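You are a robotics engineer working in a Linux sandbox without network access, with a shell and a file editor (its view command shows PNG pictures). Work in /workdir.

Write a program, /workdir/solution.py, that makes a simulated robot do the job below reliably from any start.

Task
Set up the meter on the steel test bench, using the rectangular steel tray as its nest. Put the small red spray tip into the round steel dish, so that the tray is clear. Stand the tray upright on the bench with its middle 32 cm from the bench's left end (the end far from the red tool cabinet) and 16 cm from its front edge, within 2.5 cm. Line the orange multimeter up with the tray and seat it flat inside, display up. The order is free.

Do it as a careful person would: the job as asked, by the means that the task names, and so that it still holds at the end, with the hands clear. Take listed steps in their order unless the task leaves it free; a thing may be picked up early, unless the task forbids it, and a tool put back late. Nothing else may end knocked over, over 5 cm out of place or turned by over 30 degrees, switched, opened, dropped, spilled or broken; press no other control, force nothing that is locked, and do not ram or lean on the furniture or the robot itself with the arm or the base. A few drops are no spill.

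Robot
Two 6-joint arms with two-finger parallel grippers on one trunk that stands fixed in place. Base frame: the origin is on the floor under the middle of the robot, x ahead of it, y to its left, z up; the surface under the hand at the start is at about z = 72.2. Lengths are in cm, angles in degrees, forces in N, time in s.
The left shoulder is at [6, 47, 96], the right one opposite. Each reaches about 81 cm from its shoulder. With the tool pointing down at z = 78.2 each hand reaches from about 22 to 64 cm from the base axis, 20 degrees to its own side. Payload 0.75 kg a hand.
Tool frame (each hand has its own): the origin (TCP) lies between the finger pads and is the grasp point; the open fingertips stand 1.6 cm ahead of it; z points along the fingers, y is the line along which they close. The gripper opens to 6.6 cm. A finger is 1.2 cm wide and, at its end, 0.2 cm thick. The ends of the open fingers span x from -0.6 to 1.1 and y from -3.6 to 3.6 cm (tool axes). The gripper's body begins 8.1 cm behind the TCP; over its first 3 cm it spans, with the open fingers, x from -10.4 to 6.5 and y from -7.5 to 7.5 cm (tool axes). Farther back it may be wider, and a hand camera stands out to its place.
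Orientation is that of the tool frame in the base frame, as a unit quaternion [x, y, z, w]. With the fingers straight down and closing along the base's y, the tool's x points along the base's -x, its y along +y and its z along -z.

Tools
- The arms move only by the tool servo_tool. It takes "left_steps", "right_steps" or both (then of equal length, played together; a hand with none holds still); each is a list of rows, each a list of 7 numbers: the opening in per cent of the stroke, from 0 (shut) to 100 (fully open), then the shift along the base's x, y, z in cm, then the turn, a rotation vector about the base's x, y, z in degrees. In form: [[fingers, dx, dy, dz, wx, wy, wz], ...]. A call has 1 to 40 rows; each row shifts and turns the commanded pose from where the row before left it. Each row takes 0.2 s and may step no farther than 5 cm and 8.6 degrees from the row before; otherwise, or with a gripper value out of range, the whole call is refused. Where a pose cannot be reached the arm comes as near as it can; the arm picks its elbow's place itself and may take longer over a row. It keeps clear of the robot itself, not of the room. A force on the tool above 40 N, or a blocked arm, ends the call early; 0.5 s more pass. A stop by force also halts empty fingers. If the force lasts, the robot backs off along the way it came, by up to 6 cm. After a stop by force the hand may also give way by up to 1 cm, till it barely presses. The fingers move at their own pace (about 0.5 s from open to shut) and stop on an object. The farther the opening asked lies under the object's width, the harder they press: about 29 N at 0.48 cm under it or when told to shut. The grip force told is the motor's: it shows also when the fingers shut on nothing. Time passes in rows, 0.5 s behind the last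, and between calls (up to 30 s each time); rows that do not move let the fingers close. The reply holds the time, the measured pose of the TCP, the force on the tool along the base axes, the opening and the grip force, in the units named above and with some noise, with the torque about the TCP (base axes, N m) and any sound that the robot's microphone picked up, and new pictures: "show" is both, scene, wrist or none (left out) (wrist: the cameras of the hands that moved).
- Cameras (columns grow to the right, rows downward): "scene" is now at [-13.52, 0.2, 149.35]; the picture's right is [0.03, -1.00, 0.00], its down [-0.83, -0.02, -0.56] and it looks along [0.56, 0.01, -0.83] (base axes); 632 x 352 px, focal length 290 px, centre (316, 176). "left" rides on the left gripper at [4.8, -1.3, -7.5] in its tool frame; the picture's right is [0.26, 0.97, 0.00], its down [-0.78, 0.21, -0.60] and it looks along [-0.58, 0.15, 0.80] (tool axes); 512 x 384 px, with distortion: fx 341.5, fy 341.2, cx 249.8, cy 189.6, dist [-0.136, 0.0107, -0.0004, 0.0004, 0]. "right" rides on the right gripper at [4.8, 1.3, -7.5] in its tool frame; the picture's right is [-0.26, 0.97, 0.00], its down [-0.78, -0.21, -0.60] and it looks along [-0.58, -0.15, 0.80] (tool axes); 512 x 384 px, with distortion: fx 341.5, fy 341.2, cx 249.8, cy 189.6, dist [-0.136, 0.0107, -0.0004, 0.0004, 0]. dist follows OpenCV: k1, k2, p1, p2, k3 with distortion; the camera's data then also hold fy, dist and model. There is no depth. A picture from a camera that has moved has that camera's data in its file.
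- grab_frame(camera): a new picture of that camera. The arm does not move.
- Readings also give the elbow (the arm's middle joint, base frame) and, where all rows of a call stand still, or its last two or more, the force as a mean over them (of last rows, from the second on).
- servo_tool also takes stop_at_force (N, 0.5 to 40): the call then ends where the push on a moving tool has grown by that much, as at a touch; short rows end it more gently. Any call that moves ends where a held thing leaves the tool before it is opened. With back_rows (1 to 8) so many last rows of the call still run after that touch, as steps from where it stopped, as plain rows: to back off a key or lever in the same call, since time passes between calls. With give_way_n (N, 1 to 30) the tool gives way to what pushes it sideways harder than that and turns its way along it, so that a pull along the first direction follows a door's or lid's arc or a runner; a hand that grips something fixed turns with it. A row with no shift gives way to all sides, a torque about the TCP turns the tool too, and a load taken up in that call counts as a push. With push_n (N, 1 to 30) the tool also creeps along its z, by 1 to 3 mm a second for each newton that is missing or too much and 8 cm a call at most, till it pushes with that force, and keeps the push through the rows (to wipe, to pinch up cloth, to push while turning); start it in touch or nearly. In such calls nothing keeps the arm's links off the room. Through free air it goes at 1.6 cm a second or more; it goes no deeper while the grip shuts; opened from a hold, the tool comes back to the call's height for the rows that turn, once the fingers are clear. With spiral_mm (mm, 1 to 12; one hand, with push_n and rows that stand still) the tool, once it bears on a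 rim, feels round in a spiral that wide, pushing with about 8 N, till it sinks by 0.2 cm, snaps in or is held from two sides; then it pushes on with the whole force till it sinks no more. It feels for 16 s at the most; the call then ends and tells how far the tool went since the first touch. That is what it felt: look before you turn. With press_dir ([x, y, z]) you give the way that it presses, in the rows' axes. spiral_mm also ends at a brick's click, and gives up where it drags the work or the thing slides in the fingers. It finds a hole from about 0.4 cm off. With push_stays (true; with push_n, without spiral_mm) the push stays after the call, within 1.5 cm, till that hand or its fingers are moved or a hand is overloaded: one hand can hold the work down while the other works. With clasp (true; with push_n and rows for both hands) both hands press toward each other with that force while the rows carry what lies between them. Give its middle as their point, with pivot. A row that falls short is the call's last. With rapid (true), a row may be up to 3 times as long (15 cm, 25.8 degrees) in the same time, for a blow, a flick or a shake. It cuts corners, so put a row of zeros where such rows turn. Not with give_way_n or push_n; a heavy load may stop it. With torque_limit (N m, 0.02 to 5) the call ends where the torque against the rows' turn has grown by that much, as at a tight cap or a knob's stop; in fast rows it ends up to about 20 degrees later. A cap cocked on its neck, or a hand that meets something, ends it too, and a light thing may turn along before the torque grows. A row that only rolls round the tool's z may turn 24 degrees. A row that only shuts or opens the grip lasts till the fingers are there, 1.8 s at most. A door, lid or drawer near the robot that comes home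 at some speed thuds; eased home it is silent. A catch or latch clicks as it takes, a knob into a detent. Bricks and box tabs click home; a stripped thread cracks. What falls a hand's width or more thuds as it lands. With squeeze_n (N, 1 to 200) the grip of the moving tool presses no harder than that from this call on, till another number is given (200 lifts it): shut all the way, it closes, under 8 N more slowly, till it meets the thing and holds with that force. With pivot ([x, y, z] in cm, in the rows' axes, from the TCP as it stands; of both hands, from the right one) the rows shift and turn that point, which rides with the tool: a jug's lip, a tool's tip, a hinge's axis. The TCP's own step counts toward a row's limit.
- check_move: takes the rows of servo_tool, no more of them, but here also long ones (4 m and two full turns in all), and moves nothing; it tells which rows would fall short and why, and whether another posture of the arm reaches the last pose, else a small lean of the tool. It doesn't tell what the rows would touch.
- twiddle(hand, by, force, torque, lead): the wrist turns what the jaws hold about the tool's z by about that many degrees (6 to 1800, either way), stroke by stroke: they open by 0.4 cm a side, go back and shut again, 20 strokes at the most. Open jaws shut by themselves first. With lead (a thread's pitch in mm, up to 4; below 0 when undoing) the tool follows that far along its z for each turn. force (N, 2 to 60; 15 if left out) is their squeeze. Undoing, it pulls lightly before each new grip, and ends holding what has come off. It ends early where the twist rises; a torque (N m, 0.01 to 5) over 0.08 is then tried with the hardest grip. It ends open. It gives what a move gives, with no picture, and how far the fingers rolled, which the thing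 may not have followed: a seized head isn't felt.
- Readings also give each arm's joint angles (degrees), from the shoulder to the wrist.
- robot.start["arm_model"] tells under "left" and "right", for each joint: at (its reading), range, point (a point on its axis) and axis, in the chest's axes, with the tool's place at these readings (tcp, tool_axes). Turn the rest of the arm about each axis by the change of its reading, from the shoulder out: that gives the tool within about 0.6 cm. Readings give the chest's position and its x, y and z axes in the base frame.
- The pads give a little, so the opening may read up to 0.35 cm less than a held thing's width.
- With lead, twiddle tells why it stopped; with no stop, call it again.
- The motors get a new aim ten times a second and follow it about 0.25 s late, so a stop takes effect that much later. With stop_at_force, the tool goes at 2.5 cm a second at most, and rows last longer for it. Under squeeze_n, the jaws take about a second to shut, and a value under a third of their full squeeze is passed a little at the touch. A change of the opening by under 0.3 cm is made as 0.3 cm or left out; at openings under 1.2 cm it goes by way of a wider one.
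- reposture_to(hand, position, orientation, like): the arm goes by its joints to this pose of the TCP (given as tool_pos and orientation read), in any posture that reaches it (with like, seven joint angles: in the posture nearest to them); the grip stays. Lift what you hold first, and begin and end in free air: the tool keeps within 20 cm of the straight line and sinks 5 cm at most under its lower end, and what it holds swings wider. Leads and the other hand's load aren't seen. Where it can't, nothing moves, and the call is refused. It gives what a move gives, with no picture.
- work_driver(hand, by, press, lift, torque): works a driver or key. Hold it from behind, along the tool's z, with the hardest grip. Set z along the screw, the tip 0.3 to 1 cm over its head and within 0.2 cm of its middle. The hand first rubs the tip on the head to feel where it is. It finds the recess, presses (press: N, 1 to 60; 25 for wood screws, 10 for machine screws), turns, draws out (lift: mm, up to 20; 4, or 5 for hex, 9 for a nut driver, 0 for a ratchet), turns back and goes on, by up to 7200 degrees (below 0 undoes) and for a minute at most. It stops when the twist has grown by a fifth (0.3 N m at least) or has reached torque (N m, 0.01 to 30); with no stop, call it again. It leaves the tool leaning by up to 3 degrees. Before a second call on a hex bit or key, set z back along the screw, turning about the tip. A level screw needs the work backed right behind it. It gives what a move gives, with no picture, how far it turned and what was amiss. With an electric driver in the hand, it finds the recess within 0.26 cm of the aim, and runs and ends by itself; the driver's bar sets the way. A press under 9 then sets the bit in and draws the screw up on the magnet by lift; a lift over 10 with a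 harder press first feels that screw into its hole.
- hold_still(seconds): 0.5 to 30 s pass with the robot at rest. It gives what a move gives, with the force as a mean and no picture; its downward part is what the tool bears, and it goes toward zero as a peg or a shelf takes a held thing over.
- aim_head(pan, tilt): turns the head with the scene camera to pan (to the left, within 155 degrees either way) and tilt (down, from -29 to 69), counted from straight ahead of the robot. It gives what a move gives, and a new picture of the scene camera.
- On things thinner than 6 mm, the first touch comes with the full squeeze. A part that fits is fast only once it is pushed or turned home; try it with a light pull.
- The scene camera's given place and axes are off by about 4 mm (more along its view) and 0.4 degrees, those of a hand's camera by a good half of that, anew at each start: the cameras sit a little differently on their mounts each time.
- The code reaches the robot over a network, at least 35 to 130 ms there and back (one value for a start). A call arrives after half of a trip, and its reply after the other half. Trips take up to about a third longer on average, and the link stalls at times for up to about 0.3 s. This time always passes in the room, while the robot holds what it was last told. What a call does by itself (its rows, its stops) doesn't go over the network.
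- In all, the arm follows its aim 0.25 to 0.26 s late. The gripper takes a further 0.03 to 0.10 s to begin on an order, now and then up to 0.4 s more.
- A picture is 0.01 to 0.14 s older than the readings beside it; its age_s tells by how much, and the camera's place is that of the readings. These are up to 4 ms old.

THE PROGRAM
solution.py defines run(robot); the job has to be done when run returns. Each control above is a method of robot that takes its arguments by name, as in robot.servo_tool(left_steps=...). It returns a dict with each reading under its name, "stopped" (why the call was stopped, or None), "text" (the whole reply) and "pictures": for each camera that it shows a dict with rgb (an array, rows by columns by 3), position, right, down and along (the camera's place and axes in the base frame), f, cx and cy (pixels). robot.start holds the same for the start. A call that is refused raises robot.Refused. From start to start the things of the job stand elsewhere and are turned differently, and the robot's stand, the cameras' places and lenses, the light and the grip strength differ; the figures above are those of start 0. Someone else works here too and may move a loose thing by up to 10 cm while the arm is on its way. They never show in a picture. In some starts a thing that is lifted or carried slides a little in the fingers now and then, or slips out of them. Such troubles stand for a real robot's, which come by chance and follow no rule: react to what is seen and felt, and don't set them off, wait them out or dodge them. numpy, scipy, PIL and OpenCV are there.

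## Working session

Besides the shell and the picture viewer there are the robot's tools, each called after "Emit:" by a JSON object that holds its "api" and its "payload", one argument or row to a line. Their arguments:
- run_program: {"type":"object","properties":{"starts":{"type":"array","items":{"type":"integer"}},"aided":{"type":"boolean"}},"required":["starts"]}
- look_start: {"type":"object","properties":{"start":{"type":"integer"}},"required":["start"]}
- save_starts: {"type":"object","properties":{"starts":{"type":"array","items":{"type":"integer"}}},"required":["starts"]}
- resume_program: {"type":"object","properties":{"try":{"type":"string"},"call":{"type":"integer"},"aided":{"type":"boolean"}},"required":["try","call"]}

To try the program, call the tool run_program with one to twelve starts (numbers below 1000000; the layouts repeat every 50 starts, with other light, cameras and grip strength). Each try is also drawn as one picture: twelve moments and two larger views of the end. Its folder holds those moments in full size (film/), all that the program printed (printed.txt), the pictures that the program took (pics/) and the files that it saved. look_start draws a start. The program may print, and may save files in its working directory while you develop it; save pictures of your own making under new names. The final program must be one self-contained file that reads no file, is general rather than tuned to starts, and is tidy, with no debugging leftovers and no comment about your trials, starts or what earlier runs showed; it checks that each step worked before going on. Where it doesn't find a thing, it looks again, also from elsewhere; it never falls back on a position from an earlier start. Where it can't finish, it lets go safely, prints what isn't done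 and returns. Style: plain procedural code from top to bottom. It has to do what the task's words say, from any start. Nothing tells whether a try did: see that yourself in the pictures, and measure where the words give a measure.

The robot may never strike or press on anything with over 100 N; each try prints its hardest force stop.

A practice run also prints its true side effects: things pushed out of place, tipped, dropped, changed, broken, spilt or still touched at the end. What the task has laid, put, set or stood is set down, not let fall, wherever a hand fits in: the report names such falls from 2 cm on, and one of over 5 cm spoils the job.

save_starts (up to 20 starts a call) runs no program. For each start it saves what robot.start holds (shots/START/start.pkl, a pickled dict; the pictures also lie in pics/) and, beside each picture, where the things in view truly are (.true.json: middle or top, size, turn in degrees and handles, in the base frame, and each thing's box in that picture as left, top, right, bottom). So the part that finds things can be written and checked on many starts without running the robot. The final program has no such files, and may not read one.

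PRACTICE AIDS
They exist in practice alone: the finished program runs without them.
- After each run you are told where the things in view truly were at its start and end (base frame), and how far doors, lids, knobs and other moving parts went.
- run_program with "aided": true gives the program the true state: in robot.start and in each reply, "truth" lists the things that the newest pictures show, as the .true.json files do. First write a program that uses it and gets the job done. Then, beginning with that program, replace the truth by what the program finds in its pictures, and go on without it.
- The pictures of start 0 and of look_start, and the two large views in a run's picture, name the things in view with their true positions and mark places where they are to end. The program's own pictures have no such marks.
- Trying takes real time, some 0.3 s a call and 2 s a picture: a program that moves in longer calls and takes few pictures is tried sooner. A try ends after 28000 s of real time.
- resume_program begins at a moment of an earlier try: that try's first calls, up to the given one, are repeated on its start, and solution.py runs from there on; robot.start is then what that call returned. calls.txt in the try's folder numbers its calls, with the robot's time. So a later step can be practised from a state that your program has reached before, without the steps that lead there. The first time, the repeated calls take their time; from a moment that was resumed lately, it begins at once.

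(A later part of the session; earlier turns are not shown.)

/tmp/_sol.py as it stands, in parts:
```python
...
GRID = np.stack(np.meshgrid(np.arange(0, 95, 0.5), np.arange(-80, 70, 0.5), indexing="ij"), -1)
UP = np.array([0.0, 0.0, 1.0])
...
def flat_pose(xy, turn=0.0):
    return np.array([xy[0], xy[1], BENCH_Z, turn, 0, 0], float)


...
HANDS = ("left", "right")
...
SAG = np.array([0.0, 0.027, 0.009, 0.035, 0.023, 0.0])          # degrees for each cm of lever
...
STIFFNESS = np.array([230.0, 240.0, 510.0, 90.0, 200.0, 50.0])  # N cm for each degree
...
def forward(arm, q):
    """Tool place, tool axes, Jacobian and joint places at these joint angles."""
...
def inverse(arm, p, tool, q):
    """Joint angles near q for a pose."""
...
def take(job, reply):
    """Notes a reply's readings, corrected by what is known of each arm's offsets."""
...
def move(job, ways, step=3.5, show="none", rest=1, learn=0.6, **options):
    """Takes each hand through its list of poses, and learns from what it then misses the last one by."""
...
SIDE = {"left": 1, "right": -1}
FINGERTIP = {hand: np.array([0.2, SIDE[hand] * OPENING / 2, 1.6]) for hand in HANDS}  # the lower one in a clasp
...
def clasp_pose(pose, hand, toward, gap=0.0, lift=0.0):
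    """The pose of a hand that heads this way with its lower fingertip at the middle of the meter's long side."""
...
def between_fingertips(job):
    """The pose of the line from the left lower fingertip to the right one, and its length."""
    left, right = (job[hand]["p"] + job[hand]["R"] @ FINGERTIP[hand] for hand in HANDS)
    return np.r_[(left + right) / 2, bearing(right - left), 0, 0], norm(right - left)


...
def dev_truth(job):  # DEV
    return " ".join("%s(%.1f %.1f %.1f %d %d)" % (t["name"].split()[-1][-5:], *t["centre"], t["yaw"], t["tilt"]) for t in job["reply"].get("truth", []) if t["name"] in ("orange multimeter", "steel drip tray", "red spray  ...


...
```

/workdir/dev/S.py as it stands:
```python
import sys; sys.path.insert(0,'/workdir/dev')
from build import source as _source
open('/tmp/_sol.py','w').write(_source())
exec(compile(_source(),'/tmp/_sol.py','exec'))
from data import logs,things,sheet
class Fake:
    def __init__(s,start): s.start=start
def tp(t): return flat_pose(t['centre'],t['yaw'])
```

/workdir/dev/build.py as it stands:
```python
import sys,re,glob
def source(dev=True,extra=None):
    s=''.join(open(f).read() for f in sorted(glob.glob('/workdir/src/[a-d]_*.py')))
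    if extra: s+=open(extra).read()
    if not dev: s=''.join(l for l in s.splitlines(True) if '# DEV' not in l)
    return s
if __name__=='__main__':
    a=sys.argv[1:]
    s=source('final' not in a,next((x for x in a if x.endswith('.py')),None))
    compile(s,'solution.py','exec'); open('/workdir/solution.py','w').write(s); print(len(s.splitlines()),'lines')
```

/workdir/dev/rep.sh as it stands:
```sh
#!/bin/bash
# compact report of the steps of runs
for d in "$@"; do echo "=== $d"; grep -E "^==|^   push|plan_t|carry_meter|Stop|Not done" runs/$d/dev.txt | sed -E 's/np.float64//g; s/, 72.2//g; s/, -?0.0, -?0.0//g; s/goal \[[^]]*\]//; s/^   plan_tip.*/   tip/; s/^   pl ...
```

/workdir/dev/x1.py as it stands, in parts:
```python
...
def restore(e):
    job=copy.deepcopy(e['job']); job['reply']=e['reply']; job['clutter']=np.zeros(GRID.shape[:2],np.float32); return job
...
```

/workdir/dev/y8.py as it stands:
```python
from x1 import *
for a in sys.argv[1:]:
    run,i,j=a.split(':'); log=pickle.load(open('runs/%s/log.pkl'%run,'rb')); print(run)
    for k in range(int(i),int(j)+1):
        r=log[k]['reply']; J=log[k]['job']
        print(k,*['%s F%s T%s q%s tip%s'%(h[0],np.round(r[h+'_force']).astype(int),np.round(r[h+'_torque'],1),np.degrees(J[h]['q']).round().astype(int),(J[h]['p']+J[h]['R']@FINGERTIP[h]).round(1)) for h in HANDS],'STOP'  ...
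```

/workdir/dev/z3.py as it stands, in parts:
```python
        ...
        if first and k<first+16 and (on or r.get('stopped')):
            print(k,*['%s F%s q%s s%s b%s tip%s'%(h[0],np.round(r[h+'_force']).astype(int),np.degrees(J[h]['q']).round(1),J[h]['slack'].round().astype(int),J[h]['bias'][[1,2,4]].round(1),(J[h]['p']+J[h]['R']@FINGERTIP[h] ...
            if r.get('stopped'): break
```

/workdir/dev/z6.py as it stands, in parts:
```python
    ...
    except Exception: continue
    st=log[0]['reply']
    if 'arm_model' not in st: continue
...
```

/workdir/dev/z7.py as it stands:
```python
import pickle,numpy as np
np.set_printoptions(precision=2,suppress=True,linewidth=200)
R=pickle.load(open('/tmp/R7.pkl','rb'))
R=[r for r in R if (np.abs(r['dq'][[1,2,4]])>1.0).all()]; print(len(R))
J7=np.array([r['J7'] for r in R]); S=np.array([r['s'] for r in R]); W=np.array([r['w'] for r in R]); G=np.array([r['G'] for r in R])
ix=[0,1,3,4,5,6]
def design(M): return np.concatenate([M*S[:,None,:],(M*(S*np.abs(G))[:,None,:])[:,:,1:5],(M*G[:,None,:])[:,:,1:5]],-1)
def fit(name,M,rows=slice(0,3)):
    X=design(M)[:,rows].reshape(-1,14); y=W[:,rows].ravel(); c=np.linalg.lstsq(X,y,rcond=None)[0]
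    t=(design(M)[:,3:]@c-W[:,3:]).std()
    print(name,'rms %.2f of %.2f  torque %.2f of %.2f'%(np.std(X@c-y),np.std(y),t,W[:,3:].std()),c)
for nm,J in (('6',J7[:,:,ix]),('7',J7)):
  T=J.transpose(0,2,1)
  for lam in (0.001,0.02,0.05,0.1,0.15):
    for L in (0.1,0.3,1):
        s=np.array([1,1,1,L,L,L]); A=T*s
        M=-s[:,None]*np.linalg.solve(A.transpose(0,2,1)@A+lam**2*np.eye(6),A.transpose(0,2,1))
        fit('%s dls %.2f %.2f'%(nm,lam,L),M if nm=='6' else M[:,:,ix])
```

```bash
cd /workdir && sed -i "s/    st=log\[0\]\['reply'\]/    if 'job' not in log[0]: continue\n    st=log[0]['reply']/" dev/z6.py && python3 dev/z6.py && python3 dev/z7.py
```

```text
834
{'at': [40.61, 7.6, 0.0, 82.37, 0.13, 90.81, 40.46], 'range': [[-175.0, 175.0], [-104.0, 70.0], [0.0, 0.0], [2.0, 178.0], [-175.0, 175.0], [-105.0, 126.0], [-175.0, 175.0]], 'point': [[6.0, 47.0, -4.8], [6.0, 47.0, 0.0], [6.0, 47.0, 0.0], [13.49, 40.58, 28.95], [28.68, 27.56, 28.96], [36.27, 21.05, 28.96], [36.14, 21.12, 18.49]], 'axis': [[0.0, 0.0, -1.0], [0.6509, 0.7592, 0.0], [0.0, 0.0, 0.0], [0.6509, 0.7592, 0.0], [-0.7592, 0.6509, -0.0005], [0.6509, 0.7592, -0.0023], [0.0118, -0.0072, 0.9999]], 'slides': [False, False, False, False, False, False, False], 'tcp': [36.04, 21.19, 8.99], 'tool_axes': [[-0.9999, 0.0018, 0.0111], [0.0019, 1.0, 0.0072], [-0.011, 0.0072, -0.9999]]}
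659
6 dls 0.00 0.10 rms 1.20 of 7.94  torque 1.07 of 0.23 [ 0.25  0.82  2.16  0.24  0.37  0.01  1.45 -1.22  0.01 -0.22  0.68  1.23  0.31  0.81]
6 dls 0.00 0.30 rms 1.20 of 7.94  torque 1.07 of 0.23 [ 0.25  0.82  2.16  0.24  0.37  0.01  1.45 -1.22  0.01 -0.22  0.68  1.23  0.31  0.81]
6 dls 0.00 1.00 rms 1.20 of 7.94  torque 1.07 of 0.23 [ 0.25  0.82  2.16  0.24  0.37  0.01  1.45 -1.22  0.01 -0.22  0.68  1.23  0.31  0.82]
6 dls 0.02 0.10 rms 1.20 of 7.94  torque 0.99 of 0.23 [ 0.24  1.02  2.05 -0.01  0.29  0.03  1.31 -0.15  0.68  0.25  0.63  1.07  0.38  0.39]
6 dls 0.02 0.30 rms 1.19 of 7.94  torque 1.04 of 0.23 [ 0.25  0.87  2.08  0.22  0.35  0.01  1.43 -0.67 -0.01 -0.02  0.66  1.18  0.25  0.64]
6 dls 0.02 1.00 rms 1.19 of 7.94  torque 1.05 of 0.23 [ 0.25  0.85  2.09  0.24  0.36  0.01  1.45 -0.77 -0.06 -0.04  0.67  1.2   0.25  0.68]
6 dls 0.05 0.10 rms 1.38 of 7.94  torque 0.91 of 0.23 [ 0.23  1.54  2.03 -0.11 -0.13  0.03  1.12  1.63 -0.41  1.58  0.63  1.03  1.84  0.69]
6 dls 0.05 0.30 rms 1.21 of 7.94  torque 0.97 of 0.23 [ 0.26  1.08  1.79  0.1   0.27  0.03  1.37  1.41 -0.12  1.07  0.62  1.02  0.07 -0.04]
6 dls 0.05 1.00 rms 1.19 of 7.94  torque 1.01 of 0.23 [ 0.27  1.    1.75  0.22  0.31  0.02  1.43  1.34 -0.45  0.9   0.63  1.06 -0.01  0.09]
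6 dls 0.10 0.10 rms 1.80 of 7.94  torque 0.83 of 0.23 [ 0.07  2.41  2.23 -0.01 -0.98 -0.08  1.25  3.9  -1.54 -0.04  0.67  0.61  2.95  0.15]
6 dls 0.10 0.30 rms 1.39 of 7.94  torque 0.94 of 0.23 [ 0.3   1.53  1.39 -0.14 -0.03  0.02  1.42  5.5  -1.41  4.91  0.64  1.03  0.07 -1.13]
6 dls 0.10 1.00 rms 1.44 of 7.94  torque 1.05 of 0.23 [ 0.34  1.45  0.99  0.11  0.15  0.05  1.42  6.69 -1.71  3.89  0.57  0.83 -0.49 -1.19]
6 dls 0.15 0.10 rms 2.02 of 7.94  torque 0.29 of 0.23 [ 0.   -0.48  2.6   0.05  1.76  0.73  2.72  5.34  1.43  4.13  0.57 -0.75  5.59  1.53]
6 dls 0.15 0.30 rms 1.60 of 7.94  torque 1.01 of 0.23 [ 0.36  2.22  1.03 -0.13 -0.52 -0.24  1.55 10.44 -2.59  7.15  0.78  1.29  1.03 -0.88]
6 dls 0.15 1.00 rms 1.80 of 7.94  torque 1.32 of 0.23 [ 0.44  2.04  0.36 -0.12 -0.07  0.05  1.5  12.6  -3.16  7.88  0.6   0.81 -0.74 -2.3 ]
7 dls 0.00 0.10 rms 1.20 of 7.94  torque 1.07 of 0.23 [ 0.25  0.82  2.16  0.24  0.37  0.01  1.45 -1.22  0.01 -0.22  0.68  1.23  0.31  0.81]
7 dls 0.00 0.30 rms 1.20 of 7.94  torque 1.07 of 0.23 [ 0.25  0.82  2.16  0.24  0.37  0.01  1.45 -1.22  0.01 -0.22  0.68  1.23  0.31  0.81]
7 dls 0.00 1.00 rms 1.20 of 7.94  torque 1.07 of 0.23 [ 0.25  0.82  2.16  0.24  0.37  0.01  1.45 -1.22  0.01 -0.22  0.68  1.23  0.31  0.82]
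7 dls 0.02 0.10 rms 1.20 of 7.94  torque 0.99 of 0.23 [ 0.24  1.02  2.05 -0.01  0.29  0.03  1.31 -0.15  0.68  0.25  0.63  1.07  0.38  0.39]
7 dls 0.02 0.30 rms 1.19 of 7.94  torque 1.04 of 0.23 [ 0.25  0.87  2.08  0.22  0.35  0.01  1.43 -0.67 -0.01 -0.02  0.66  1.18  0.25  0.64]
7 dls 0.02 1.00 rms 1.19 of 7.94  torque 1.05 of 0.23 [ 0.25  0.85  2.09  0.24  0.36  0.01  1.45 -0.77 -0.06 -0.04  0.67  1.2   0.25  0.68]
7 dls 0.05 0.10 rms 1.38 of 7.94  torque 0.91 of 0.23 [ 0.23  1.54  2.03 -0.11 -0.13  0.03  1.12  1.63 -0.41  1.58  0.63  1.03  1.84  0.69]
7 dls 0.05 0.30 rms 1.21 of 7.94  torque 0.97 of 0.23 [ 0.26  1.08  1.79  0.1   0.27  0.03  1.37  1.41 -0.12  1.07  0.62  1.02  0.07 -0.04]
7 dls 0.05 1.00 rms 1.19 of 7.94  torque 1.01 of 0.23 [ 0.27  1.    1.75  0.22  0.31  0.02  1.43  1.34 -0.45  0.9   0.63  1.06 -0.01  0.09]
7 dls 0.10 0.10 rms 1.80 of 7.94  torque 0.83 of 0.23 [ 0.07  2.41  2.23 -0.01 -0.98 -0.08  1.25  3.9  -1.54 -0.04  0.67  0.61  2.95  0.15]
7 dls 0.10 0.30 rms 1.39 of 7.94  torque 0.94 of 0.23 [ 0.3   1.53  1.39 -0.14 -0.03  0.02  1.42  5.5  -1.41  4.91  0.64  1.03  0.07 -1.13]
7 dls 0.10 1.00 rms 1.44 of 7.94  torque 1.05 of 0.23 [ 0.34  1.45  0.99  0.11  0.15  0.05  1.42  6.69 -1.71  3.89  0.57  0.83 -0.49 -1.19]
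7 dls 0.15 0.10 rms 2.02 of 7.94  torque 0.29 of 0.23 [ 0.   -0.48  2.6   0.05  1.76  0.73  2.72  5.34  1.43  4.13  0.57 -0.75  5.59  1.53]
7 dls 0.15 0.30 rms 1.60 of 7.94  torque 1.01 of 0.23 [ 0.36  2.22  1.03 -0.13 -0.52 -0.24  1.55 10.44 -2.59  7.15  0.78  1.29  1.03 -0.88]
7 dls 0.15 1.00 rms 1.80 of 7.94  torque 1.32 of 0.23 [ 0.44  2.04  0.36 -0.12 -0.07  0.05  1.5  12.6  -3.16  7.88  0.6   0.81 -0.74 -2.3 ]
```

```bash
cd /workdir && cat > dev/z8.py <<'EOF'
from x1 import *
log=pickle.load(open('runs/023_start2/log.pkl','rb')); job=restore(log[47])
def fr(arm,q,s,load=np.zeros(3)):
    p,tool,jac,pts=forward(arm,q); J=jac.copy(); J[:3]/=100; G=SAG*jac[2]; M=-np.linalg.inv(J.T)[:3]
    tl=J[:3].T@load
    f=np.array([.25,.82,1.8,.24,.33,0]); f[1]+=1.45*abs(G[1]+tl[1]/2.4)
    return M@(f*s+np.array([0,.68,1.23,.31,.81,0])*G)-load
for hand,ys in (('left',(-4,-7,-10)),('right',(5,7,10,15))):
  arm=job[hand]
  for y in ys:
    for x in (29,32,37,42,47):
        out=[]
        for off in (0,15,30):
            pose=flat_pose([x,y],90); toward=-90*SIDE[hand]+off*SIDE[hand]
            p,tool=clasp_pose(pose,hand,toward); q=inverse(arm,p,tool,arm['q'])
            load=np.array([0,-SIDE[hand]*9,2.2]); rs=[]
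            for d in ([0,-SIDE[hand],0],[0,0,1],[0,SIDE[hand],0],[0,0,-1]):
                q2=inverse(arm,p+np.array(d),tool,q); rs.append(norm(fr(arm,q,np.sign(q2-q),load)))
            out.append('q3 %3d bend %2d F %s'%(np.degrees(q[2]),np.degrees(q[4]),np.round(rs).astype(int)))
        print(hand,x,y,*out,sep=' | ')
EOF
python3 dev/z8.py
```

```text
left | 29 | -4 | q3 110 bend 30 F [25 20 20 24] | q3 115 bend 24 F [25 21 20 24] | q3 117 bend 23 F [25 20 19 24]
left | 32 | -4 | q3 106 bend 31 F [25 20 20 24] | q3 111 bend 23 F [25 21 20 24] | q3 113 bend 21 F [25 20 20 24]
left | 37 | -4 | q3  97 bend 33 F [26 21 21 25] | q3 103 bend 23 F [26 21 21 24] | q3 106 bend 17 F [26 21 20 25]
left | 42 | -4 | q3  86 bend 37 F [28 23 23 27] | q3  94 bend 24 F [28 22 22 25] | q3  98 bend 14 F [27 22 22 25]
left | 47 | -4 | q3  73 bend 41 F [31 26 27 30] | q3  83 bend 26 F [30 24 25 27] | q3  88 bend 13 F [30 23 24 26]
left | 29 | -7 | q3 104 bend 28 F [26 21 20 25] | q3 109 bend 20 F [26 21 20 25] | q3 111 bend 20 F [26 20 20 25]
left | 32 | -7 | q3 100 bend 29 F [27 21 21 25] | q3 105 bend 20 F [27 21 20 25] | q3 107 bend 17 F [26 21 20 25]
left | 37 | -7 | q3  91 bend 32 F [28 22 22 26] | q3  97 bend 20 F [28 22 22 25] | q3 100 bend 13 F [27 21 21 26]
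left | 42 | -7 | q3  80 bend 35 F [30 24 25 29] | q3  88 bend 22 F [30 23 24 27] | q3  92 bend 11 F [30 22 23 26]
left | 47 | -7 | q3  66 bend 40 F [35 29 30 33] | q3  76 bend 25 F [32 25 27 30] | q3  82 bend 10 F [33 24 26 27]
left | 29 | -10 | q3  98 bend 25 F [28 21 21 26] | q3 102 bend 17 F [28 21 21 25] | q3 104 bend 17 F [27 21 20 26]
left | 32 | -10 | q3  93 bend 27 F [29 21 22 26] | q3  98 bend 16 F [28 21 21 26] | q3 100 bend 14 F [27 21 21 26]
left | 37 | -10 | q3  84 bend 30 F [30 23 24 28] | q3  90 bend 17 F [30 22 23 27] | q3  93 bend  9 F [29 22 22 28]
left | 42 | -10 | q3  72 bend 35 F [33 26 27 31] | q3  81 bend 20 F [32 24 25 29] | q3  85 bend  7 F [33 23 26 27]
left | 47 | -10 | q3  57 bend 40 F [41 34 36 38] | q3  68 bend 24 F [36 28 30 33] | q3  74 bend  8 F [37 25 30 29]
right | 29 | 5 | q3 108 bend 29 F [25 21 20 24] | q3 113 bend 23 F [25 21 20 24] | q3 115 bend 22 F [25 20 20 24]
right | 32 | 5 | q3 104 bend 30 F [26 21 20 24] | q3 109 bend 22 F [26 21 20 24] | q3 111 bend 19 F [25 20 20 24]
right | 37 | 5 | q3  95 bend 33 F [27 22 22 25] | q3 101 bend 22 F [27 21 21 24] | q3 104 bend 16 F [26 21 20 25]
right | 42 | 5 | q3  84 bend 36 F [29 23 24 27] | q3  92 bend 23 F [28 23 23 25] | q3  96 bend 13 F [28 22 22 25]
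right | 47 | 5 | q3  71 bend 41 F [33 27 28 31] | q3  80 bend 26 F [31 25 25 28] | q3  86 bend 12 F [31 23 25 26]
right | 29 | 7 | q3 104 bend 28 F [26 21 20 24] | q3 109 bend 20 F [26 21 20 25] | q3 110 bend 20 F [26 20 20 25]
right | 32 | 7 | q3  99 bend 29 F [27 21 21 25] | q3 105 bend 20 F [27 21 20 24] | q3 107 bend 17 F [26 21 20 25]
right | 37 | 7 | q3  90 bend 32 F [28 22 22 26] | q3  97 bend 20 F [28 22 22 25] | q3 100 bend 13 F [27 21 21 26]
right | 42 | 7 | q3  79 bend 35 F [30 24 25 29] | q3  87 bend 22 F [30 23 24 27] | q3  92 bend 11 F [30 22 23 26]
right | 47 | 7 | q3  66 bend 40 F [35 29 30 33] | q3  76 bend 25 F [32 26 27 30] | q3  82 bend 10 F [33 24 27 27]
right | 29 | 10 | q3  97 bend 25 F [28 21 21 26] | q3 102 bend 16 F [28 21 21 25] | q3 104 bend 17 F [27 21 20 26]
right | 32 | 10 | q3  93 bend 27 F [29 22 22 26] | q3  98 bend 16 F [28 21 21 25] | q3 100 bend 14 F [27 21 21 26]
right | 37 | 10 | q3  84 bend 30 F [30 23 24 28] | q3  90 bend 17 F [30 22 23 26] | q3  93 bend  9 F [29 22 22 28]
right | 42 | 10 | q3  72 bend 35 F [33 26 27 31] | q3  80 bend 20 F [32 24 25 29] | q3  84 bend  7 F [34 23 26 26]
right | 47 | 10 | q3  57 bend 40 F [42 34 36 38] | q3  68 bend 24 F [36 28 30 33] | q3  74 bend  8 F [37 25 30 29]
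right | 29 | 15 | q3  85 bend 22 F [32 23 23 29] | q3  89 bend 10 F [32 22 23 27] | q3  92 bend 12 F [29 22 22 28]
right | 32 | 15 | q3  80 bend 24 F [33 24 25 30] | q3  85 bend 11 F [33 23 24 27] | q3  88 bend  8 F [30 22 23 29]
right | 37 | 15 | q3  70 bend 29 F [36 27 28 33] | q3  77 bend 13 F [35 24 27 30] | q3  80 bend  2 F [33 24 25 31]
right | 42 | 15 | q3  57 bend 35 F [43 34 37 40] | q3  66 bend 18 F [39 28 32 34] | q3  70 bend  3 F [45 26 34 27]
right | 47 | 15 | q3  36 bend 43 F [34 62 68 28] | q3  52 bend 25 F [49 38 43 43] | q3  58 bend 11 F [45 33 38 37]
```

```bash
cd /workdir && grep -n -E "^   #(6[6-9]|7[01])|hold|carry " runs/023_start12/dev.txt | head -12 | cut -c1-200; cat > dev/ex11.py <<'EOF'
def restored(robot, run, k):
    job = copy.deepcopy(pickle.load(open("/workdir/runs/%s/log.pkl" % run, "rb"))[k]["job"])
    job["robot"] = robot; job["clutter"] = np.zeros(GRID.shape[:2], np.float32)
    take(job, robot.start)
    return job
def report(job):
    r = job["reply"]
    print(*["%s F%s %d q%s lead%s s%s tip%s" % (h[0], np.round(r[h + "_force"]).astype(int), norm(r[h + "_force"]), np.degrees(job[h]["q"]).round(1), (np.degrees(inverse(job[h], *job[h]["command"], job[h]["q"]) - job[h]["q"]) - SAG * forward(job[h], job[h]["q"])[2][2]).round(1), job[h]["slack"].round().astype(int), (job[h]["p"] + job[h]["R"] @ FINGERTIP[h]).round(1)) for h in HANDS[:1]], np.round(r["right_force"]).astype(int), "w %.2f" % between_fingertips(job)[1], dev_truth(job)[-32:])
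def work(robot):
    job = restored(robot, "023_start12", 70)
    report(job)
    base = {h: (job[h]["p"].copy(), job[h]["R"].copy()) for h in HANDS}
    for k in range(1, 14):
        ok = move(job, {h: [(base[h][0] + 0.3 * k * UP, base[h][1])] for h in HANDS}, step=0.7, learn=0, rest=0)
        report(job)
        if not ok: break
    print("end")
EOF
python3 dev/build.py dev/ex11.py
```

```text
139:   #66 l [-0.21 -0.04 -0.21] [77. 28. -7.] F14 r [-0.04  0.01  0.03] [ 86.  49. -60.] F13
142:   #67 l [-0.13 -0.04 -0.12] [76. 28. -6.] F21 r [ 0.18 -0.01 -0.02] [ 90.  48. -63.] F14
143:   #68 l [-0.02  0.17 -0.64] [73. 27. -2.] F35 r [ 0.2   0.08 -0.05] [ 91.  47. -63.] F23
144:   hold [-0.09 -0.14  3.45 -1.4  -0.    0.  ] width 9.80 [ 35.19 -17.02  72.2  -87.16   0.    -0.  ] tip(58.7 0.9 75.0 -74 0) tray(37.5 5.2 73.9 -90 0) meter(34.9 -16.7 75.0 -89 0)
145:   #69 l [-0.08 -0.11  0.29] [72. 28. -1.] F16 r [-0.01 -0.13 -0.25] [ 89.  48. -61.] F19
146:   carry [ 0.03  0.14 -0.02 -0.42  0.   -0.  ] width 9.81 tip(58.7 0.9 75.0 -74 0) tray(37.5 5.2 73.9 -90 0) meter(34.9 -16.6 75.6 -89 6)
147:   #70 l [-0.15 -0.   -0.16] [71. 28. -0.] F17 r [-0.24 -0.01 -0.16] [ 90.  47. -62.] F17
148:   carry [ 0.18  0.01  0.16  0.57  0.   -0.  ] width 9.80 tip(58.7 0.9 75.0 -74 0) tray(37.5 5.2 73.9 -90 0) meter(35.1 -16.8 75.7 -91 3)
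150:   carry [-0.28  0.41 -1.23  1.79  0.   -0.  ] width 9.95 tip(58.7 0.9 75.0 -74 0) tray(37.5 5.2 73.9 -90 0) meter(34.6 -16.4 75.0 -90 0)
152:   carry [-0.19 -0.14  1.02  4.57  0.   -0.  ] width 7.95 tip(58.7 0.9 75.0 -74 0) tray(37.5 5.2 73.9 -90 0) meter(34.6 -16.8 75.0 -89 0)
174:   hold [ 0.14 -0.18  3.5   0.52 -0.    0.  ] width 9.79 [ 35.12 -17.11  72.2  -89.11   0.    -0.  ] tip(58.7 0.9 75.0 -74 0) tray(37.5 5.2 73.9 -90 0) meter(34.7 -16.8 75.0 -90 0)
176:   carry [ 0.06 -0.03 -0.14  0.26  0.   -0.  ] width 9.85 tip(58.7 0.9 75.0 -74 0) tray(37.5 5.2 73.9 -90 0) meter(34.8 -16.9 75.4 -90 4)
1350 lines
```

Emit:
{"api": "resume_program", "payload": {
  "try": "023_start12",
  "call": 70,
  "aided": true
}}

```text
start 12: the program ran to its end; ended at 198 s after 5 calls; force stops 1, the hardest at 40 N; side effects: multimeter is still touched; picture: runs/024_start12/film.png
truly, at the start (base frame, cm): red spray tip middle [37.0, 13.0, 74.0], turned -90.0 degrees; parts dish top [58.1, 1.1, 73.6], turned 2.0 degrees; steel drip tray middle [37.0, 13.0, 73.9], turned -90.0 degrees; the steel test bench top [42.0, 10.0, 72.2], turned -90.0 degrees; orange multimeter middle [31.3, -26.7, 75.0], turned -158.0 degrees; drip tray top [37.0, 13.0, 72.6], turned -90.0 degrees; steel parts dish middle [58.1, 1.1, 74.3], turned 2.0 degrees; brass hose nipple middle [27.0, -41.2, 73.9], turned -50.0 degrees; black spray gun middle [50.3, -32.6, 73.8], turned -80.0 degrees
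truly, at the end (base frame, cm): red spray tip middle [58.7, 0.9, 75.0], turned -74.0 degrees; parts dish top [58.1, 1.1, 73.6], turned 2.0 degrees; steel drip tray middle [37.5, 5.2, 73.9], turned -90.0 degrees; the steel test bench top [42.0, 10.0, 72.2], turned -90.0 degrees; orange multimeter middle [35.0, -16.5, 75.0], turned -90.0 degrees; drip tray top [37.5, 5.2, 72.6], turned -90.0 degrees; brass hose nipple middle [27.0, -41.2, 73.9], turned -50.0 degrees; black spray gun middle [50.3, -32.6, 73.8], turned -80.0 degrees; steel parts dish middle [58.1, 1.1, 74.3], turned 2.0 degrees; brass hose union middle [41.0, -48.3, 73.7], turned -110.0 degrees; black filter housing middle [67.0, -27.3, 76.6], turned -90.0 degrees; motor shaft middle [32.8, -64.4, 83.5], turned to 0.0 degrees (shut 0.0, open 360.0)
truly, parts that move: motor shaft turns from 0 (shut) to 360 (open) degrees: 0 at the start, 0 to 0 on the way, 0 at the end
['Stopped: '] end
```

```bash
cd /workdir && cat runs/024_start12/dev.txt | grep -v "^   #"; cat runs/024_start12/calls.txt | tail -8
```

```text
l F[  0   9 -14] 16 q[56.1 53.3 70.6 71.2 28.2 -0.1] lead[ 1.1 -3.  -0.8  1.5 -0.1 -0.9] s[-1 -1 -1 -1  1  1] tip[ 35.3 -12.2  76.4] [ 12 -11  -8] w 9.80  0) meter(35.1 -16.8 75.7 -91 3)
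l F[  5   1 -17] 17 q[56.1 53.3 70.5 70.1 28.5  1.5] lead[ 1.  -3.3 -0.5  1.3 -0.2 -0.8] s[-1 -1  0 -1  1  1] tip[ 35.2 -12.2  76.4] [  9  -9 -14] w 9.85  0) meter(35.0 -16.7 75.9 -90 5)
l F[ 16 -15 -20] 29 q[56.  53.3 70.4 70.  28.6  1.4] lead[ 1.1 -3.7  0.3  1.  -0.4 -0.4] s[-1 -1  1 -1  0 -1] tip[ 35.3 -12.1  76.4] [ 10  -5 -14] w 9.87  0) meter(35.0 -16.7 76.0 -90 9)
l F[ 22 -20 -24] 38 q[56.3 53.2 70.7 70.3 28.5  1.4] lead[ 1.2 -4.   0.1  0.1 -0.3  0.5] s[ 0 -1  1 -1 -1  1] tip[ 34.9 -12.2  76.3] [  5  -7 -12] w 9.88 0) meter(35.0 -16.8 76.0 -90 13)
l F[ 18 -22 -27] 39 q[56.3 53.2 70.8 69.5 28.4  2.7] lead[ 0.8 -4.3  0.1  0.3  0.1 -0.2] s[-1 -1  1 -1  0  1] tip[ 34.9 -12.   76.2] [  9  -3 -11] w 9.93 0) meter(35.0 -16.7 76.2 -89 15)
Stopped: stopped in row 3 (left hand): the force on the tool passed its limit at 40 N (the readings are from after the stop); the commanded pose is now the measured one
l F[-1  1  0] 1 q[56.3 53.1 71.  69.6 28.3  2.5] lead[-0. -0.  0.  0. -0. -0.] s[0 0 0 0 0 0] tip[ 34.9 -12.   76.2] [ 1 -1  2] w 9.90  0) meter(35.0 -16.5 75.0 -90 0)
end
68 190.9 s servo_tool
69 192.2 s servo_tool
70 193.3 s servo_tool
71 194.2 s servo_tool
72 195.0 s servo_tool
73 196.1 s servo_tool
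74 197.1 s servo_tool
75 198.2 s servo_tool
```

```bash
cd /workdir && cat > dev/z9.py <<'EOF'
from x1 import *
import glob
rows=[]
for d in sorted(glob.glob('runs/02[03]_*')):
    log=pickle.load(open(d+'/log.pkl','rb'))
    for h in HANDS:
      up=[];dn=[];ld=[]
      for k,e in enumerate(log[2:],2):
        arm=e['job'][h]; r=e['reply']; prev=log[k-1]['job'][h]
        if r.get('stopped') or log[k-1]['reply'].get('stopped'): continue
        p,tool,jac,pts=forward(arm,arm['q']); G=SAG*jac[2]; dq=np.degrees(arm['q']-prev['q'])
        l=np.degrees(inverse(arm,*arm['command'],arm['q'])-arm['q'])-G
        load=np.cross(jac[3:].T, p + tool @ arm["touch"] - pts) @ arm["push"] / STIFFNESS
        if norm(arm['push'])>0:
            if arm['slack'][1]==-1: ld.append('%.1f(G%.1f L%.1f d%.1f)'%(l[1],G[1],load[1],dq[1]))
        elif dq[1]<-1 and arm['slack'][1]==-1: up.append((G[1],l[1]))
        elif dq[1]>1 and arm['slack'][1]==1: dn.append((G[1],l[1]))
      f=lambda a:' '.join('%.1f'%np.polyval(np.polyfit(*np.array(a).T,1),g) for g in (-1.0,-1.5)) if len(a)>3 else '-'
      print(d[5:],h,'up',f(up),'down',f(dn),*ld[:7])
EOF
python3 dev/z9.py
```

```text
020_start0 left up -1.7 -1.7 down 0.5 0.9
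020_start0 right up -1.2 -1.8 down 0.8 1.1
020_start13 left up -1.0 -1.6 down 0.5 0.8 -2.8(G-1.6 L-1.2 d-0.8) -2.5(G-1.6 L-1.3 d-1.1) -2.2(G-1.6 L-1.1 d-4.6) -2.5(G-1.5 L-1.1 d-2.7) -2.3(G-1.5 L-1.0 d-3.0) -2.1(G-1.4 L-1.0 d-2.4) -2.2(G-1.3 L-0.9 d-1.9)
020_start13 right up - down 0.7 1.9 -2.2(G-1.0 L-0.9 d-1.4) -2.1(G-1.0 L-0.7 d-7.2)
020_start2 left up -1.2 -1.6 down 0.8 1.3
020_start2 right up -1.3 -1.9 down 0.5 0.8
020_start22 left up -1.3 -1.6 down 0.5 0.9 -2.5(G-1.5 L-1.2 d-1.1) -2.5(G-1.5 L-1.1 d-2.7) -1.9(G-1.5 L-1.1 d-2.8) -2.4(G-1.4 L-1.0 d-2.5) -2.3(G-1.4 L-1.0 d-3.0) -2.2(G-1.3 L-0.9 d-2.6) -1.9(G-1.2 L-0.8 d-2.4)
020_start22 right up -1.0 -1.5 down 0.6 1.0 -2.7(G-1.2 L-0.9 d-0.7) -2.1(G-1.2 L-0.9 d-0.4) -2.1(G-1.2 L-0.8 d-3.0) -2.1(G-1.2 L-0.8 d-2.8)
020_start26 left up -1.1 -1.6 down 0.4 0.9
020_start26 right up -1.4 -1.8 down 0.4 0.8
020_start7 left up -1.2 -1.5 down 0.5 1.0 -3.0(G-1.5 L-1.2 d-0.3) -2.8(G-1.5 L-1.2 d-0.6) -2.6(G-1.6 L-1.1 d-2.6) -2.7(G-1.5 L-1.1 d-2.1) -2.8(G-1.5 L-1.0 d-2.9) -2.4(G-1.4 L-1.0 d-3.1) -2.1(G-1.3 L-0.9 d-2.5)
020_start7 right up -1.1 -1.4 down 0.5 0.9 -2.4(G-1.2 L-0.9 d-1.0) -1.9(G-1.2 L-0.8 d-3.1) -1.9(G-1.2 L-0.8 d-2.7) -2.9(G-1.8 L-1.2 d0.0)
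023_start0 left up -1.6 -1.5 down 0.6 1.0 -3.0(G-1.7 L-1.1 d-0.2) -3.6(G-1.6 L-1.3 d-1.2) -2.6(G-1.7 L-1.3 d-1.0) -2.3(G-1.6 L-1.3 d-1.0) -2.9(G-1.6 L-1.3 d-0.7) -3.1(G-1.6 L-1.3 d-0.6) -1.9(G-1.7 L-1.3 d-1.3)
023_start0 right up -1.4 -2.4 down 0.4 0.5 -2.1(G-1.1 L-1.0 d-1.6) -3.3(G-1.1 L-0.8 d-0.5) -2.6(G-1.2 L-0.8 d-0.5) -2.6(G-1.2 L-0.8 d-0.2) -2.9(G-1.2 L-0.7 d-0.8) -2.8(G-1.2 L-0.8 d-1.1) -3.0(G-1.2 L-0.7 d-0.7)
023_start1 left up -0.9 -1.5 down 0.7 0.9
023_start1 right up -1.2 -1.8 down 0.8 0.8
023_start12 left up -1.1 -1.4 down 0.9 0.9 -3.2(G-1.8 L-1.4 d-0.0) -2.9(G-1.8 L-1.3 d-0.1) -3.3(G-1.8 L-1.4 d0.0) -3.4(G-1.8 L-1.4 d-0.1) -3.6(G-1.8 L-1.4 d-0.1) -3.6(G-1.8 L-1.4 d-0.1) -3.7(G-1.8 L-1.4 d-0.1)
023_start12 right up -1.2 -1.8 down 0.3 0.8 -1.6(G-1.0 L-0.6 d-1.9) -2.6(G-1.0 L-0.6 d-1.7) -2.2(G-1.0 L-0.6 d-0.4) -2.3(G-1.0 L-0.6 d-1.7) -2.5(G-1.0 L-0.6 d-1.6) -2.2(G-1.0 L-0.6 d-0.6) -2.2(G-1.0 L-0.6 d-2.0)
023_start17 left up -1.0 -1.4 down 0.6 1.0 -3.3(G-1.8 L-1.3 d-0.2) -3.4(G-1.8 L-1.3 d-0.0) -3.3(G-1.8 L-1.4 d-0.1) -3.4(G-1.8 L-1.4 d0.0) -3.3(G-1.8 L-1.4 d-0.1)
023_start17 right up -1.2 -1.6 down 0.5 1.2 -2.0(G-1.1 L-0.7 d-1.2) -1.8(G-1.1 L-0.7 d-0.3) -2.7(G-1.1 L-0.6 d-1.0) -2.3(G-1.1 L-0.7 d-0.8) -2.7(G-1.0 L-0.6 d-0.9) -2.7(G-1.0 L-0.6 d-0.4)
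023_start2 left up -1.4 -1.8 down 0.6 0.9 -3.2(G-1.6 L-1.3 d-0.6) -3.2(G-1.6 L-1.2 d-2.1) -2.9(G-1.6 L-1.1 d-2.6) -2.7(G-1.5 L-1.1 d-4.1) -2.5(G-1.4 L-1.0 d-3.2) -2.4(G-1.3 L-1.0 d-2.8) -2.4(G-1.2 L-0.9 d-2.6)
023_start2 right up -1.1 -1.6 down 0.6 0.9 -2.2(G-1.2 L-0.8 d-1.3) -2.0(G-1.2 L-0.8 d-0.5) -1.8(G-1.2 L-0.8 d-3.5) -1.8(G-1.1 L-0.7 d-3.0)
023_start26 left up -1.0 -1.5 down 0.6 0.9
023_start26 right up -1.0 -1.5 down 0.7 1.1
023_start3 left up -1.3 -1.4 down 0.6 1.0
023_start3 right up -1.0 -1.8 down 0.7 0.7
023_start4 left up - down -
023_start4 right up -31.7 -72.8 down 2.1 3.7
023_start5 left up -1.1 -1.5 down 0.6 0.8 -3.1(G-1.7 L-1.4 d-0.4) -2.6(G-1.7 L-1.4 d-1.0) -4.7(G-1.7 L-1.3 d-0.2) -2.0(G-1.7 L-1.4 d-1.5) -4.6(G-1.7 L-1.4 d0.0) -3.0(G-1.7 L-1.4 d-1.3) -2.3(G-1.7 L-1.4 d-1.5)
023_start5 right up -1.4 -2.2 down 0.5 1.0 -2.3(G-0.9 L-0.6 d-1.6) -2.2(G-0.9 L-0.7 d-0.4) -2.5(G-0.9 L-0.6 d-1.5) -2.0(G-0.9 L-0.7 d-0.9) -2.0(G-0.9 L-0.7 d-4.1) -2.9(G-0.9 L-0.6 d-1.2) -2.9(G-0.9 L-0.7 d-0.6)
023_start6 left up -0.9 -1.4 down 0.7 0.8 -3.1(G-1.8 L-1.4 d-0.7) -2.0(G-1.8 L-1.3 d-1.6)
023_start6 right up -1.5 -2.8 down 0.5 0.5 -2.2(G-1.0 L-0.5 d-1.0) -2.2(G-1.0 L-0.6 d-0.7) -3.3(G-1.0 L-0.6 d-0.7) -2.6(G-1.0 L-0.6 d-1.2)
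```

```bash
cd /workdir && dev/rep.sh 023_start4 023_start2 023_start17 023_start12 | cut -c1-230 | awk 'length>0' | grep -v "carry_meter.*Stopped" | head -50; grep -E "^== t" runs/023_start2/dev.txt | cut -c1-60 | head -8; python3 dev/y8.py 023_start4:21:24 | sed 's/l F.*tip.*r F/r F/'
```

```text
=== 023_start4
3.9 [] meter [31.5, -19.1, 149.6] tray [41.7, 17.1, 92.3] tip [41.9, 17.3] tray(42.2 17.0 73.9 -90 0) meter(31.6 -19.6 75.0 150 0) push right [ 0. -5.8 5. ] == done False
19.8 [] meter [33.8, -28.0, 152.4] tray [41.7, 17.1, 92.3] tip [41.9, 17.3] tray(42.2 17.0 73.9 -90 0) meter(33.8 -28.5 75.0 152 0) push right [180. -5.8 10. ] Stopped: stopped in row 25 (right hand): the force on the tool passed 
38.2 [] meter [33.8, -28.0, 152.4] tray [41.7, 17.1, 92.3] tip [41.9, 17.3] tray(42.2 17.0 73.9 -90 0) meter(33.8 -28.5 75.0 152 0) push right [180. -5.8 10. ] Stopped: stopped in row 25 (right hand): the force on the tool passed 
57.0 [] meter [33.8, -28.0, 152.3] tray [41.7, 17.1, 92.3] tip [41.9, 17.3] tray(42.2 17.0 73.9 -90 0) meter(33.8 -28.5 75.0 152 0) push right [180. -5.8 10. ] Stopped: stopped in row 25 (right hand): the force on the tool passed 
75.9 [] meter [33.8, -28.0, 152.3] tray [41.7, 17.1, 92.3] tip [41.9, 17.3] tray(42.2 17.0 73.9 -90 0) meter(33.8 -28.5 75.0 152 0) push right [180. -5.8 10. ] Stopped: stopped in row 25 (right hand): the force on the tool passed 
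94.8 [] meter [33.8, -28.0, 152.4] tray [41.7, 17.1, 92.3] tip [41.9, 17.3] tray(42.2 17.0 73.9 -90 0) meter(33.8 -28.5 75.0 152 0) push right [180. -5.8 10. ] Stopped: stopped in row 5 (right hand): the force on the tool passed i
118.6 [] meter [33.8, -28.0, 152.4] tray [41.7, 17.1, 92.3] tip [41.9, 17.3] tray(42.2 17.0 73.9 -90 0) meter(33.8 -28.5 75.0 152 0) push right [180. -5.8 10. ] Stopped: stopped in row 3 (right hand): the force on the tool passed 
141.4 [] meter [33.8, -28.0, 152.4] tray [41.7, 17.1, 92.3] tip [41.9, 17.3] tray(42.2 17.0 73.9 -90 0) meter(33.8 -28.5 75.0 152 0) push right [180. -5.8 10. ] Stopped: stopped in row 25 (right hand): the force on the tool passed
159.2 [] meter [33.8, -28.0, 152.3] tray [41.7, 17.1, 92.3] tip [41.9, 17.3] tray(42.2 17.0 73.9 -90 0) meter(33.8 -28.5 75.0 152 0) push right [180. -5.8 10. ] Stopped: stopped in row 25 (right hand): the force on the tool passed
177.0 [] meter [33.8, -28.0, 152.3] tray [41.7, 17.1, 92.3] tip [41.9, 17.3] tray(42.2 17.0 73.9 -90 0) meter(33.8 -28.5 75.0 152 0) push right [180. -5.8 10. ] Stopped: stopped in row 25 (right hand): the force on the tool passed
194.5 [] meter [33.8, -28.0, 152.3] tray [41.7, 17.1, 92.3] tip [41.9, 17.3] tray(42.2 17.0 73.9 -90 0) meter(33.8 -28.5 75.0 152 0) push right [180. -5.8 10. ] Stopped: stopped in row 3 (right hand): the force on the tool passed 
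216.9 [] meter [33.8, -28.0, 152.4] tray [41.7, 17.1, 92.3] tip [41.9, 17.3] tray(42.2 17.0 73.9 -90 0) meter(33.8 -28.5 75.0 152 0) push right [180. -5.8 10. ] Stopped: stopped in row 3 (right hand): the force on the tool passed 
239.8 [] meter [33.8, -28.0, 152.4] tray [41.7, 17.1, 92.3] tip [41.9, 17.3] tray(42.2 17.0 73.9 -90 0) meter(33.8 -28.5 75.0 152 0) Not done: the tip is not in the dish; the tray is not in its place; the meter is not seated in th
=== 023_start2
4.4 [] meter [28.7, -8.1, 38.4] tray [40.6, 22.9, 90.4] tip [40.2, 22.9] tray(39.8 22.0 73.9 -90 0) meter(28.1 -8.9 75.0 38 0) push right [180. 5.8 10. ] == done True
29.6 [] meter [33.8, 1.2, 91.7] tray [40.6, 22.9, 90.4] tip [40.1, 22.9] tray(39.8 22.0 73.9 -90 0) meter(33.2 0.4 75.0 91 0) push left [ 0. 0. 10.] == done True
55.7 [] meter [34.3, -8.3, 94.5] tray [40.6, 22.9, 90.4] tip [40.1, 22.9] tray(39.8 22.0 73.9 -90 0) meter(33.7 -9.1 75.0 95 0) tray left (0, 0, -90, 0) 0.0 == done True
79.7 [] meter [34.3, -8.3, 94.5] tray [33.1, 11.0, 91.5] tip [32.8, 11.0] tray(32.4 10.3 73.9 -90 0) meter(33.7 -9.1 75.0 95 0) tip == done True
113.2 [] meter [34.3, -8.3, 94.5] tray [33.1, 11.0, 90.8] tip [61.3, 7.5] tray(32.4 10.3 73.9 -90 0) meter(33.7 -9.1 75.0 95 0) carry_meter [0.15] == done True
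163.3 [] meter [32.6, 10.8, 73.9, 90.1, -5.9, 2.1] tray [33.1, 11.0, 90.4] tip [61.3, 7.5] tray(32.4 10.3 73.9 -90 0) meter(32.5 10.2 75.4 91 0) carry_meter [0.93] == done False
179.5 [] meter [32.4, 10.2, 74.0, 90.0, -6.1, 2.1] tray [32.9, 10.5, 90.4] tip [61.3, 7.5] tray(32.4 10.3 73.9 -90 0) meter(32.5 10.2 75.4 91 0) carry_meter [0.89] == done False
195.9 [] meter [32.2, 9.7, 74.0, 90.0, -6.1, 2.1] tray [32.7, 9.9, 90.3] tip [61.3, 7.5] tray(32.4 10.3 73.9 -90 0) meter(32.5 10.2 75.4 91 0) carry_meter [1.03] == done False
213.3 [] meter [32.0, 9.2, 74.1, 89.8, -6.1, 2.4] tray [32.5, 9.3, 90.3] tip [61.3, 7.5] tray(32.4 10.3 73.9 -90 0) meter(32.5 10.2 75.4 91 0) carry_meter [0.99] == done False
230.6 [] meter [31.8, 8.7, 74.1, 89.8, -6.0, 2.3] tray [32.3, 8.8, 90.2] tip [61.3, 7.5] tray(32.4 10.3 73.9 -90 0) meter(32.5 10.2 75.4 91 0) carry_meter [0.85] == done False
247.9 [] meter [32.3, 8.7, 73.1, 91.0, 2.4, -1.8] tray [32.1, 8.3, 90.1] tip [61.3, 7.5] tray(32.4 10.3 73.9 -90 0) meter(32.5 10.2 75.4 91 0) carry_meter [1.84] == done False
265.0 [] meter [32.5, 8.9, 73.0, 91.0, 2.5, -2.0] tray [32.2, 8.5, 90.2] tip [61.3, 7.5] tray(32.4 10.3 73.9 -90 0) meter(32.5 10.2 75.4 91 0) carry_meter [1.36] == done False
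282.1 [] meter [32.7, 9.1, 72.9, 91.1, 2.4, -2.3] tray [32.4, 8.7, 90.2] tip [61.3, 7.5] tray(32.4 10.3 73.9 -90 0) meter(32.5 10.2 75.4 91 0) Not done: the tray is not in its place
=== 023_start17
4.7 [] meter [28.8, -13.3, 184.0] tray [32.8, 21.6, 90.6] tip [32.3, 21.7] tray(32.0 21.5 73.9 -90 0) meter(28.2 -13.2 75.0 -176 0) push right [90. 2.7 7.5] == done True
30.1 [] meter [28.1, -5.0, 194.7] tray [32.8, 21.6, 90.6] tip [32.3, 21.6] tray(32.0 21.5 73.9 -90 0) meter(27.5 -4.9 75.0 -165 0) push left [270. 2.7 5. ] == done True
58.4 [] meter [29.2, -11.4, 198.7] tray [32.8, 21.6, 90.6] tip [32.3, 21.6] tray(32.0 21.5 73.9 -90 0) meter(28.6 -11.3 75.0 -162 0) push right [270. 2.7 7.5] == done True
89.8 [] meter [31.8, -20.1, 204.3] tray [32.8, 21.6, 90.6] tip [32.3, 21.6] tray(32.0 21.5 73.9 -90 0) meter(31.1 -20.0 75.0 -156 0) push right [ 0. 5.8 10. ] == done True
117.6 [] meter [39.1, -12.3, 256.5] tray [32.8, 21.6, 90.6] tip [32.3, 21.6] tray(32.0 21.5 73.9 -90 0) meter(38.3 -12.2 75.0 -104 0) push right [180. 5.8 2.5] == done True
142.6 [] meter [38.7, -15.1, 271.0] tray [32.8, 21.6, 90.6] tip [32.3, 21.6] tray(32.0 21.5 73.9 -90 0) meter(38.0 -15.0 75.0 -89 0) tray left (0, 0, -90, 0) 0.006617666231288651 == done True
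167.6 [] meter [38.7, -15.1, 271.0] tray [33.3, 5.1, 89.7] tip [32.6, 5.4] tray(32.4 5.3 73.9 -91 0) meter(38.0 -15.0 75.0 -89 0) tip == done True
307.1 [] meter [38.7, -17.7, 275.2] tray [33.0, 5.3, 89.3] tip [54.0, 12.1] tray(32.4 5.3 73.9 -91 0) meter(37.9 -17.6 75.0 -85 0) push right [90. -0.9 7.5] == done False
335.2 [] meter [33.0, -19.4, -78.9] tray [33.0, 5.3, 89.3] tip [54.0, 12.1] tray(32.4 5.3 73.9 -91 0) meter(32.4 -19.3 75.0 -79 0) Not done: the meter is not seated in the tray
=== 023_start12
4.3 [] meter [31.9, -27.1, 202.3] tray [37.1, 12.2, 90.2] tip [37.3, 12.6] tray(37.0 13.0 73.9 -90 0) meter(31.3 -26.7 75.0 -158 0) push right [ 0. 5.8 10. ] == done False
16.9 [] meter [37.9, -24.7, 202.5] tray [37.1, 12.2, 90.2] tip [37.3, 12.6] tray(37.0 13.0 73.9 -90 0) meter(37.2 -24.4 75.0 -158 0) push right [ 0. 5.8 10. ] == done True
40.7 [] meter [45.5, -17.1, 256.6] tray [37.1, 12.2, 90.2] tip [37.3, 12.5] tray(37.0 13.0 73.9 -90 0) meter(44.9 -16.7 75.0 -104 0) push right [90. 1.8 10. ] == done True
66.7 [] meter [35.5, -13.9, -103.3] tray [37.1, 12.2, 90.2] tip [37.3, 12.5] tray(37.0 13.0 73.9 -90 0) meter(35.0 -13.5 75.0 -104 0) push right [180. 5.8 2.5] == done True
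92.2 [] meter [35.2, -17.1, -86.9] tray [37.1, 12.2, 90.2] tip [37.3, 12.5] tray(37.0 13.0 73.9 -90 0) meter(34.7 -16.7 75.0 -87 0) tray left (0, 0, -90, 0) 0.0 == done True
117.1 [] meter [35.2, -17.1, -86.9] tray [37.7, 4.6, 91.9] tip [37.8, 4.7] tray(37.5 5.2 73.9 -90 0) meter(34.7 -16.7 75.0 -87 0) tip == done False
141.4 [] meter [35.2, -17.1, -87.0] tray [37.7, 4.7, 90.3] tip [37.4, 2.5] tray(37.5 5.2 73.9 -90 0) meter(34.7 -16.7 75.0 -87 0) tip == done True
320.2 [] meter [35.4, -17.4, -87.6] tray [37.9, 4.9, 90.5] tip [60.1, 0.7] tray(37.5 5.2 73.9 -90 0) meter(34.8 -17.1 75.0 -88 0) Not done: the meter is not seated in the tray
== t 4.4 [] goal [33.2, 11.0, 72.2, 90.5, 0.0, 0.0] meter [2
== t 29.6 [] goal [33.2, 11.0, 72.2, 90.5, 0.0, 0.0] meter [
== t 55.7 [] goal [33.2, 11.0, 72.2, 90.5, 0.0, 0.0] meter [
== t 79.7 [] goal [33.2, 11.0, 72.2, 90.5, 0.0, 0.0] meter [
== t 113.2 [] goal [33.2, 11.0, 72.2, 90.5, 0.0, 0.0] meter 
== t 163.3 [] goal [33.2, 11.0, 72.2, 90.5, 0.0, 0.0] meter 
== t 179.5 [] goal [33.2, 11.0, 72.2, 90.5, 0.0, 0.0] meter 
== t 195.9 [] goal [33.2, 11.0, 72.2, 90.5, 0.0, 0.0] meter 
023_start4
21 r F[  1  -1 -10] T[ 0.2 -0.4  0. ] q[ 16 -24 112   0  92  15] tip[ 27.9 -43.3 105.3] 
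22 r F[ 1 -1 -8] T[ 0.2 -0.4  0. ] q[ 16 -24 112   0  92  15] tip[ 27.9 -43.3 105.4] 
23 r F[2 0 8] T[-0.2  0.4 -0.1] q[ 39 -17 135   0  63   4] tip[ 25.4 -34.7  91.2] 
24 r F[ 2  1 40] T[-3.1  0.3  0.3] q[   9   23  110   13   64 -150] tip[ 39.8 -33.9  81.1] 
```

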